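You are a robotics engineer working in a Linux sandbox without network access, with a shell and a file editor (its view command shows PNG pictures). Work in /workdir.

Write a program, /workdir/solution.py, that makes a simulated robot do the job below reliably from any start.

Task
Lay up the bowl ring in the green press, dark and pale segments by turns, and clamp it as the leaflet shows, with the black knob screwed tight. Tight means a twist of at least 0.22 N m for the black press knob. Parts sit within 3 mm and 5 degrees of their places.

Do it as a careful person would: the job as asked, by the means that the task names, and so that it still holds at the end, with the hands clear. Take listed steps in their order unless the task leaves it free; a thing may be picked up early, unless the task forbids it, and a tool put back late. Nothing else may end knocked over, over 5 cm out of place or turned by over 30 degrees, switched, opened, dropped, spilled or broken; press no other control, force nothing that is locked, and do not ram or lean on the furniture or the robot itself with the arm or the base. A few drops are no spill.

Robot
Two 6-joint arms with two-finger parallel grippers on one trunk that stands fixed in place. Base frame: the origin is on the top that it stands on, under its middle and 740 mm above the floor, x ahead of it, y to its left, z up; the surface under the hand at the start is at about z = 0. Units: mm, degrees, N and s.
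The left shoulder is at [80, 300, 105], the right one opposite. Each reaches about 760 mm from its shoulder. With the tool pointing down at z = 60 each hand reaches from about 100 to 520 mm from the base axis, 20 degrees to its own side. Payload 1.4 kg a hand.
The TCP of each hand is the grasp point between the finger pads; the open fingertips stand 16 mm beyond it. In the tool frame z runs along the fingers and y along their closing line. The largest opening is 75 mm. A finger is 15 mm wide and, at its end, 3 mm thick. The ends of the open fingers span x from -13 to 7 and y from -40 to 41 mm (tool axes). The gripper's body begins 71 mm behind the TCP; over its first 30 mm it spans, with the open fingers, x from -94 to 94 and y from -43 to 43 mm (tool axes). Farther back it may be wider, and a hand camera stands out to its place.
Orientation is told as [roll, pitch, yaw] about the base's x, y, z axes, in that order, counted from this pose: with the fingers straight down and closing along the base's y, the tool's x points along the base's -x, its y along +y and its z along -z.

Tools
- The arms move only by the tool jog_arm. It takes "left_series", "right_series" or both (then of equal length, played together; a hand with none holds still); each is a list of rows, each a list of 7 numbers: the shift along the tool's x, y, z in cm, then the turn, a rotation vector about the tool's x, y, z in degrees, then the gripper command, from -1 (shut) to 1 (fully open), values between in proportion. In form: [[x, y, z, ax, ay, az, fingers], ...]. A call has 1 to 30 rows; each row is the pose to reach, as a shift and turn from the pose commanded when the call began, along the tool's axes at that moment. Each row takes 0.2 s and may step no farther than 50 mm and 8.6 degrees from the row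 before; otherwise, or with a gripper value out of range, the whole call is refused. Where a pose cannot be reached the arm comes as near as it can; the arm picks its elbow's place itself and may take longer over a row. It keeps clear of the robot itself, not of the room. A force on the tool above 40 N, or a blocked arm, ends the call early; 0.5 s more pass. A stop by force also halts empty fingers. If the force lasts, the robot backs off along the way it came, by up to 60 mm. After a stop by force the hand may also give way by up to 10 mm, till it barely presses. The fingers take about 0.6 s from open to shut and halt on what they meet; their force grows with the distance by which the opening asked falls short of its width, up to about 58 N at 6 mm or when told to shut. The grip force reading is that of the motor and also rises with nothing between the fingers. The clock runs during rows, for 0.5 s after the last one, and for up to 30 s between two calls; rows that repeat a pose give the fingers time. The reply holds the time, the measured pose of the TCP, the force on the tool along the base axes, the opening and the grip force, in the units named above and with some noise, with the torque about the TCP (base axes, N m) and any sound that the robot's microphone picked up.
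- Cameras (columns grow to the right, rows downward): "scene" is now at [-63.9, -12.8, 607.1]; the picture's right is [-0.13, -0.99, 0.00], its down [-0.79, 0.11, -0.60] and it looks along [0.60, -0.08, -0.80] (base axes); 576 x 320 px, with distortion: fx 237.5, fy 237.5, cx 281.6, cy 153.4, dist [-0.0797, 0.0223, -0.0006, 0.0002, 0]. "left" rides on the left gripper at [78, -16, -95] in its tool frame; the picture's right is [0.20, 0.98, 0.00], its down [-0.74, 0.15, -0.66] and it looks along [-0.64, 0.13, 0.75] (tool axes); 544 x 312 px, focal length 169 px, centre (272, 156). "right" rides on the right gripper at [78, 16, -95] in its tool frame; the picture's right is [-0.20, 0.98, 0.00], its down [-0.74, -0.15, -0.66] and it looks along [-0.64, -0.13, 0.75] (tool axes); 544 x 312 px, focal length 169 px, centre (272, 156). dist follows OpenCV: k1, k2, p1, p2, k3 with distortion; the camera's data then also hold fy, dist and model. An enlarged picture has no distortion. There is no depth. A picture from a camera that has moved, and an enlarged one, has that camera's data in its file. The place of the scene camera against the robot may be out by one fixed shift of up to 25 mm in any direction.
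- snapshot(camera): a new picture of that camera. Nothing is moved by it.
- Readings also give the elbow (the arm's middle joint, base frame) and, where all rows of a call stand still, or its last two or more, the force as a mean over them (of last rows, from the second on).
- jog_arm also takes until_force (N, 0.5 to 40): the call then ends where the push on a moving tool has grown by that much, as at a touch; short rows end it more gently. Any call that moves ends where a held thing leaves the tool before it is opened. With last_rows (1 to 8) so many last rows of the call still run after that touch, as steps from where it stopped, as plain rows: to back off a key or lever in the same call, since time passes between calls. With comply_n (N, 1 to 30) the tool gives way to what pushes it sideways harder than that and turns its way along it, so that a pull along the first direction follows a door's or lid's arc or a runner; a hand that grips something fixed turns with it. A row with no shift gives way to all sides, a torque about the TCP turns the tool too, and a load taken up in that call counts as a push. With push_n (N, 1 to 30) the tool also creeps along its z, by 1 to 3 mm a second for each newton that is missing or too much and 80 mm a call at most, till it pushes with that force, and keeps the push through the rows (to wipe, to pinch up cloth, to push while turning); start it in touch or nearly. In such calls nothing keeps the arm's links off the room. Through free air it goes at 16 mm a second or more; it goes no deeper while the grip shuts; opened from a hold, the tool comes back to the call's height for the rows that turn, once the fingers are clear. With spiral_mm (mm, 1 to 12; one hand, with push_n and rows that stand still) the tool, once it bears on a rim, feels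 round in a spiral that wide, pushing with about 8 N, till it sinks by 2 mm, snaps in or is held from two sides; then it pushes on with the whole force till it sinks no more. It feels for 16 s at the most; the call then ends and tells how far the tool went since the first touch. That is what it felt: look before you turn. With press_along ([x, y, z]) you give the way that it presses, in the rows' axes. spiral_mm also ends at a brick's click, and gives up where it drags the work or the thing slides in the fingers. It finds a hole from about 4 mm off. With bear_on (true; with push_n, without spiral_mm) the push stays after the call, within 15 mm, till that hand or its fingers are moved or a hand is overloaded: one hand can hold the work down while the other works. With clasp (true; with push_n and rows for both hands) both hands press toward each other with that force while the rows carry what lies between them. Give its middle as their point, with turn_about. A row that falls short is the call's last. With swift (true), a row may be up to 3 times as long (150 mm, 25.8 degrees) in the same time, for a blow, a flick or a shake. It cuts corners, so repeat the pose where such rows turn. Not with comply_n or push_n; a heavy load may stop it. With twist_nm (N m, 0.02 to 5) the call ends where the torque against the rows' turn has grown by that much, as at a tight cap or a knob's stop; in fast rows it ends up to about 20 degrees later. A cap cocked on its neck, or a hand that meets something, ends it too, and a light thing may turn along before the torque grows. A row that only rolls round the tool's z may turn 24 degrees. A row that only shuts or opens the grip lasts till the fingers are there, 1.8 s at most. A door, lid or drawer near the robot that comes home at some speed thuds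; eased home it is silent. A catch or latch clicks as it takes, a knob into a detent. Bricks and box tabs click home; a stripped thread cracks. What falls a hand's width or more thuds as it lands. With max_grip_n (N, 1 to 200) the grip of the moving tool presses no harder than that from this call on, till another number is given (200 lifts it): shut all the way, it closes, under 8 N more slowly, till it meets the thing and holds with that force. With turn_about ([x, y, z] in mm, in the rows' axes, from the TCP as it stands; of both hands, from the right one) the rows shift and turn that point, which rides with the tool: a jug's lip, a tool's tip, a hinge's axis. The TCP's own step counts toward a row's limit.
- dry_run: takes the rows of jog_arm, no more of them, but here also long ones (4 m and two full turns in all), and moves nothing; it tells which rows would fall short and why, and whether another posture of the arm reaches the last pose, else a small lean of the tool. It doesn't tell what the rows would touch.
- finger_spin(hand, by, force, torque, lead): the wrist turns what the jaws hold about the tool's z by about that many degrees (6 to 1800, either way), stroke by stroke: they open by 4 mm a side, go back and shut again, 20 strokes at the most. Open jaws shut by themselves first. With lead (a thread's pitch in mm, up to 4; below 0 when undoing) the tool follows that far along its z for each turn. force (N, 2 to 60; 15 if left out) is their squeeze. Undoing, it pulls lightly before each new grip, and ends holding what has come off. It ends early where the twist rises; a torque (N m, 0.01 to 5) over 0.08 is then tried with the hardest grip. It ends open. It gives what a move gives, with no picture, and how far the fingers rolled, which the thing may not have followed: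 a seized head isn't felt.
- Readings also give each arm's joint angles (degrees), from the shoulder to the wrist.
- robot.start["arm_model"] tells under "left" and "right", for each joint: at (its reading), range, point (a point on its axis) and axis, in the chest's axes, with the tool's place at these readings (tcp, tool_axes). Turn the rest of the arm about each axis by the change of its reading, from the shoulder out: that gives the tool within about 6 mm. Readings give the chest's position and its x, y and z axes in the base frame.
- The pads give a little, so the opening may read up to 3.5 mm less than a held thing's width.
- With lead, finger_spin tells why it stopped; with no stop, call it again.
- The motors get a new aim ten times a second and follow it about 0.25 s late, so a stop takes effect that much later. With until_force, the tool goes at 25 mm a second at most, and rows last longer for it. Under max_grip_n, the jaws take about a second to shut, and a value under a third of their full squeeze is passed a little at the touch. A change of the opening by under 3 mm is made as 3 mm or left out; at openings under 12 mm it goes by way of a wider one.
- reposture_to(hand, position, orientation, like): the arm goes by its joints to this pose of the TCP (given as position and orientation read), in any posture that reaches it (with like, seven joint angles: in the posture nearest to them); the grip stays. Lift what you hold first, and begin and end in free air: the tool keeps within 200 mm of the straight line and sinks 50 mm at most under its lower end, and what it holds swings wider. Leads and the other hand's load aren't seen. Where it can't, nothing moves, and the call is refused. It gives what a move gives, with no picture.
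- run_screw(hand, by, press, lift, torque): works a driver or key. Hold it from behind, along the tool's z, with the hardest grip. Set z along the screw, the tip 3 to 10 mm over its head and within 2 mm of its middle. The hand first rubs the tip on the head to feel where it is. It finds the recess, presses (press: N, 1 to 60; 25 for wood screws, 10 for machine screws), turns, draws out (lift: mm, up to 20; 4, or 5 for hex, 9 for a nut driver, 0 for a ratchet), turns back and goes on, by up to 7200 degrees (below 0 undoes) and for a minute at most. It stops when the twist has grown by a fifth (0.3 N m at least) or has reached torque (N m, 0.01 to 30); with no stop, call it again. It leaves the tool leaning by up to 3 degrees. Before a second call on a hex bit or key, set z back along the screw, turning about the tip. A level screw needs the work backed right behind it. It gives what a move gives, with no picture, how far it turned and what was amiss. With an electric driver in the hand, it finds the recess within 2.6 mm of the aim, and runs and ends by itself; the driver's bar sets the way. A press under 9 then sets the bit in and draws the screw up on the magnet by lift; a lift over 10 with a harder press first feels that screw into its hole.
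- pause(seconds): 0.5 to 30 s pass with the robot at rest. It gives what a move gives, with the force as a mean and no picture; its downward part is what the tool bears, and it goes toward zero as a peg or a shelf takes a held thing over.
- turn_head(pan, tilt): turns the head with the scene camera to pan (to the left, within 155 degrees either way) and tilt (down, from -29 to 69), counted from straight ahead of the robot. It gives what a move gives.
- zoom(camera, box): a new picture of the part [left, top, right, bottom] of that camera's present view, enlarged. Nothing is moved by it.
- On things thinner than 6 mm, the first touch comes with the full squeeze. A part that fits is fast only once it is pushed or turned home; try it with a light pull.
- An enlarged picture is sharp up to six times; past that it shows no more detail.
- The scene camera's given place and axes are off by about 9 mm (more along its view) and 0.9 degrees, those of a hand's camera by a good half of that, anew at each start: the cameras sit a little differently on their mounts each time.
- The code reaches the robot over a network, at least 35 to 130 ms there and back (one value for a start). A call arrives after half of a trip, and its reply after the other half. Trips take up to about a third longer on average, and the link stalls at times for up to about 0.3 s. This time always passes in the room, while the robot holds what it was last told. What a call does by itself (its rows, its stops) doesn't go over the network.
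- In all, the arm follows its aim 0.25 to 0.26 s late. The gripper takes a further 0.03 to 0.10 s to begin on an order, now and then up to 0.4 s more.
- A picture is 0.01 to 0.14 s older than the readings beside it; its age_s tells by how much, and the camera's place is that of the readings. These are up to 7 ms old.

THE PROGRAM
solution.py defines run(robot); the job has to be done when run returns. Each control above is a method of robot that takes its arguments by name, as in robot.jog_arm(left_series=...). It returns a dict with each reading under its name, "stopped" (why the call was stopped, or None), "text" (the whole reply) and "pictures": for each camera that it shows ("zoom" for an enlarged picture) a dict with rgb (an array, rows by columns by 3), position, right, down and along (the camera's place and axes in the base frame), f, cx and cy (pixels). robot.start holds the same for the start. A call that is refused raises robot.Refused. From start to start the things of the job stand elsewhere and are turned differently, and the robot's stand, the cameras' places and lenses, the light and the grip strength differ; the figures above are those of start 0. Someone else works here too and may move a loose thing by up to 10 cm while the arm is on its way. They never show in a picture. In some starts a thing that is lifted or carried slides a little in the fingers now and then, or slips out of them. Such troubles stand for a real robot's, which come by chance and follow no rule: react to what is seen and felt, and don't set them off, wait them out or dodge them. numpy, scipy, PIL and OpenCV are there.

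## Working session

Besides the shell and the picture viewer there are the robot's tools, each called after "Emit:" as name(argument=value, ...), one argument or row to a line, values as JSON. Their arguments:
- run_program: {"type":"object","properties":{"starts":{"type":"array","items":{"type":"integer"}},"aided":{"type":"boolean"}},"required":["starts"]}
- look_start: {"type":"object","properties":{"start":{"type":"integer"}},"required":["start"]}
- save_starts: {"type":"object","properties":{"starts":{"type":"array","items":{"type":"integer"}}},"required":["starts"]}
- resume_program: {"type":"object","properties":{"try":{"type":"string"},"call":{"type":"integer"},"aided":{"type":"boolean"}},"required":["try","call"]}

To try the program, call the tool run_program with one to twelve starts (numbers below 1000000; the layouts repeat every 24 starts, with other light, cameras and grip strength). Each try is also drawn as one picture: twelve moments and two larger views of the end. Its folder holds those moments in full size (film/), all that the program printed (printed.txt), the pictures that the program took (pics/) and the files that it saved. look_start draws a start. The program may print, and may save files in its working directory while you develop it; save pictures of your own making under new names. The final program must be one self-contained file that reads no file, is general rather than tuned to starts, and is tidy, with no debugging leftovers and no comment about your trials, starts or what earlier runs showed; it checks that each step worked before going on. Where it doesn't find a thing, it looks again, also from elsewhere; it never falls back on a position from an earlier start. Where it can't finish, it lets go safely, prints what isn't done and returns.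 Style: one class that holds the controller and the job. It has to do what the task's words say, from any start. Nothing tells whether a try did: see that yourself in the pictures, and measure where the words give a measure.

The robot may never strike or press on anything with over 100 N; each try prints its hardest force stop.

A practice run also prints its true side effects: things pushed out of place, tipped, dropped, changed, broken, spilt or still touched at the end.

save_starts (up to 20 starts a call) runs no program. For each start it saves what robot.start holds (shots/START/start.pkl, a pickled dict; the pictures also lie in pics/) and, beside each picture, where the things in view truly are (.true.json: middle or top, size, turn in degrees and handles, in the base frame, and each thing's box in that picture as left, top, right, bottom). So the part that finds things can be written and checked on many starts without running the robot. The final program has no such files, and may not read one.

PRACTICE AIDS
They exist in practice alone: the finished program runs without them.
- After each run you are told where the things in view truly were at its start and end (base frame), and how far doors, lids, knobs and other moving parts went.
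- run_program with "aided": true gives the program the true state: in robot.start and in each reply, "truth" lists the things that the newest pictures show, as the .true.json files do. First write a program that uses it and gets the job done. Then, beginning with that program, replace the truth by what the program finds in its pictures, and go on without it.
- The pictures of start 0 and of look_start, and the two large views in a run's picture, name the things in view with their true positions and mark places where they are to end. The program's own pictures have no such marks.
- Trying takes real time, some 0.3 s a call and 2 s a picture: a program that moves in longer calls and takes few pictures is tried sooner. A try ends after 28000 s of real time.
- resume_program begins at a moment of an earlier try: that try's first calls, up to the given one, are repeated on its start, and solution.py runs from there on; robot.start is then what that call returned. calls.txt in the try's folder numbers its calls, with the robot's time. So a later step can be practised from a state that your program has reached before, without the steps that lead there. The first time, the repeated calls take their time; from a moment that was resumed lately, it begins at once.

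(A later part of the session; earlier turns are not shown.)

View /workdir/runs/048_start4821/film.png

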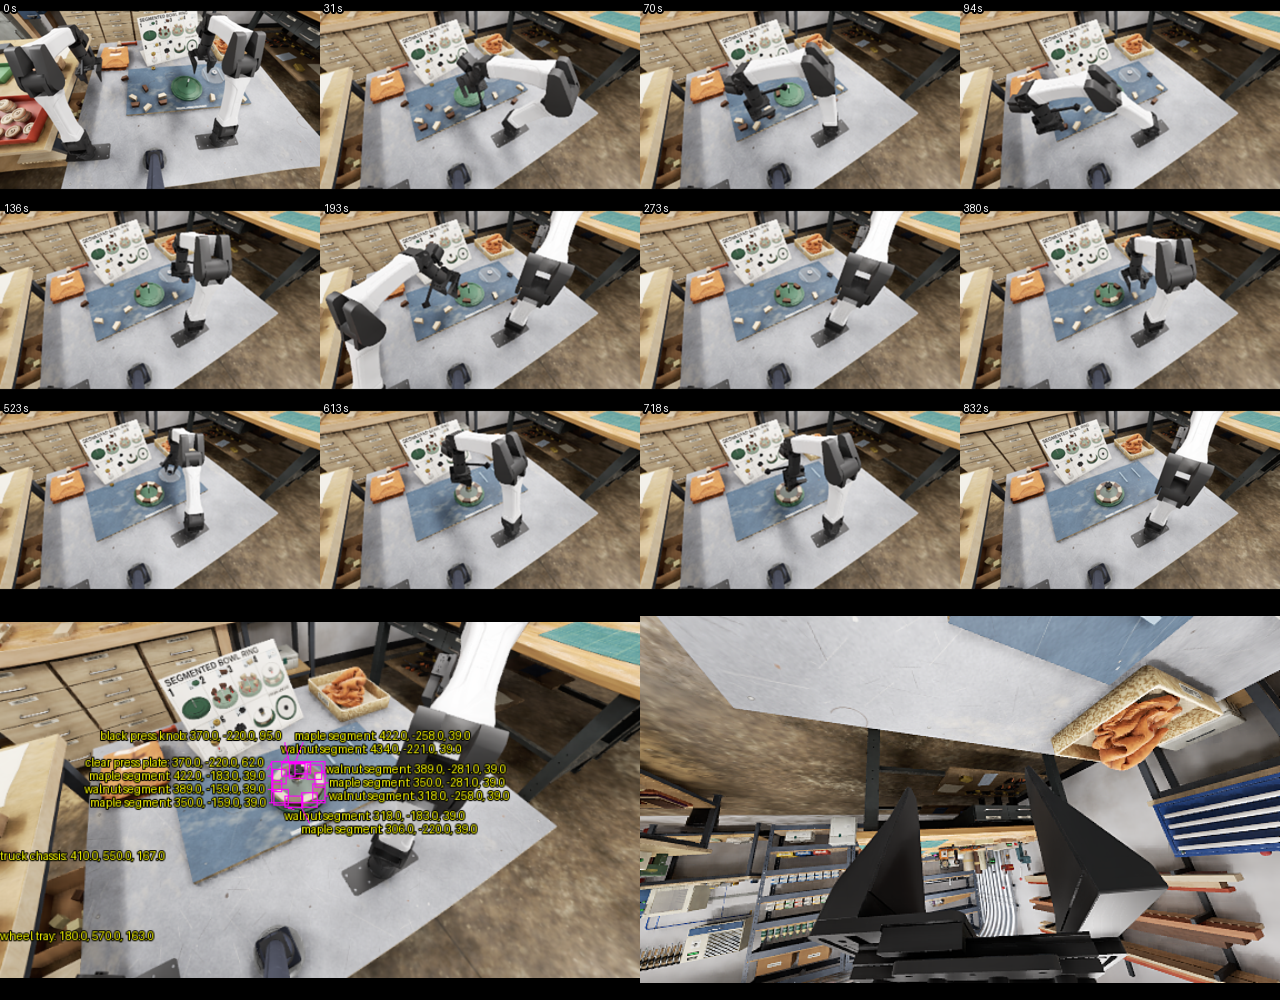

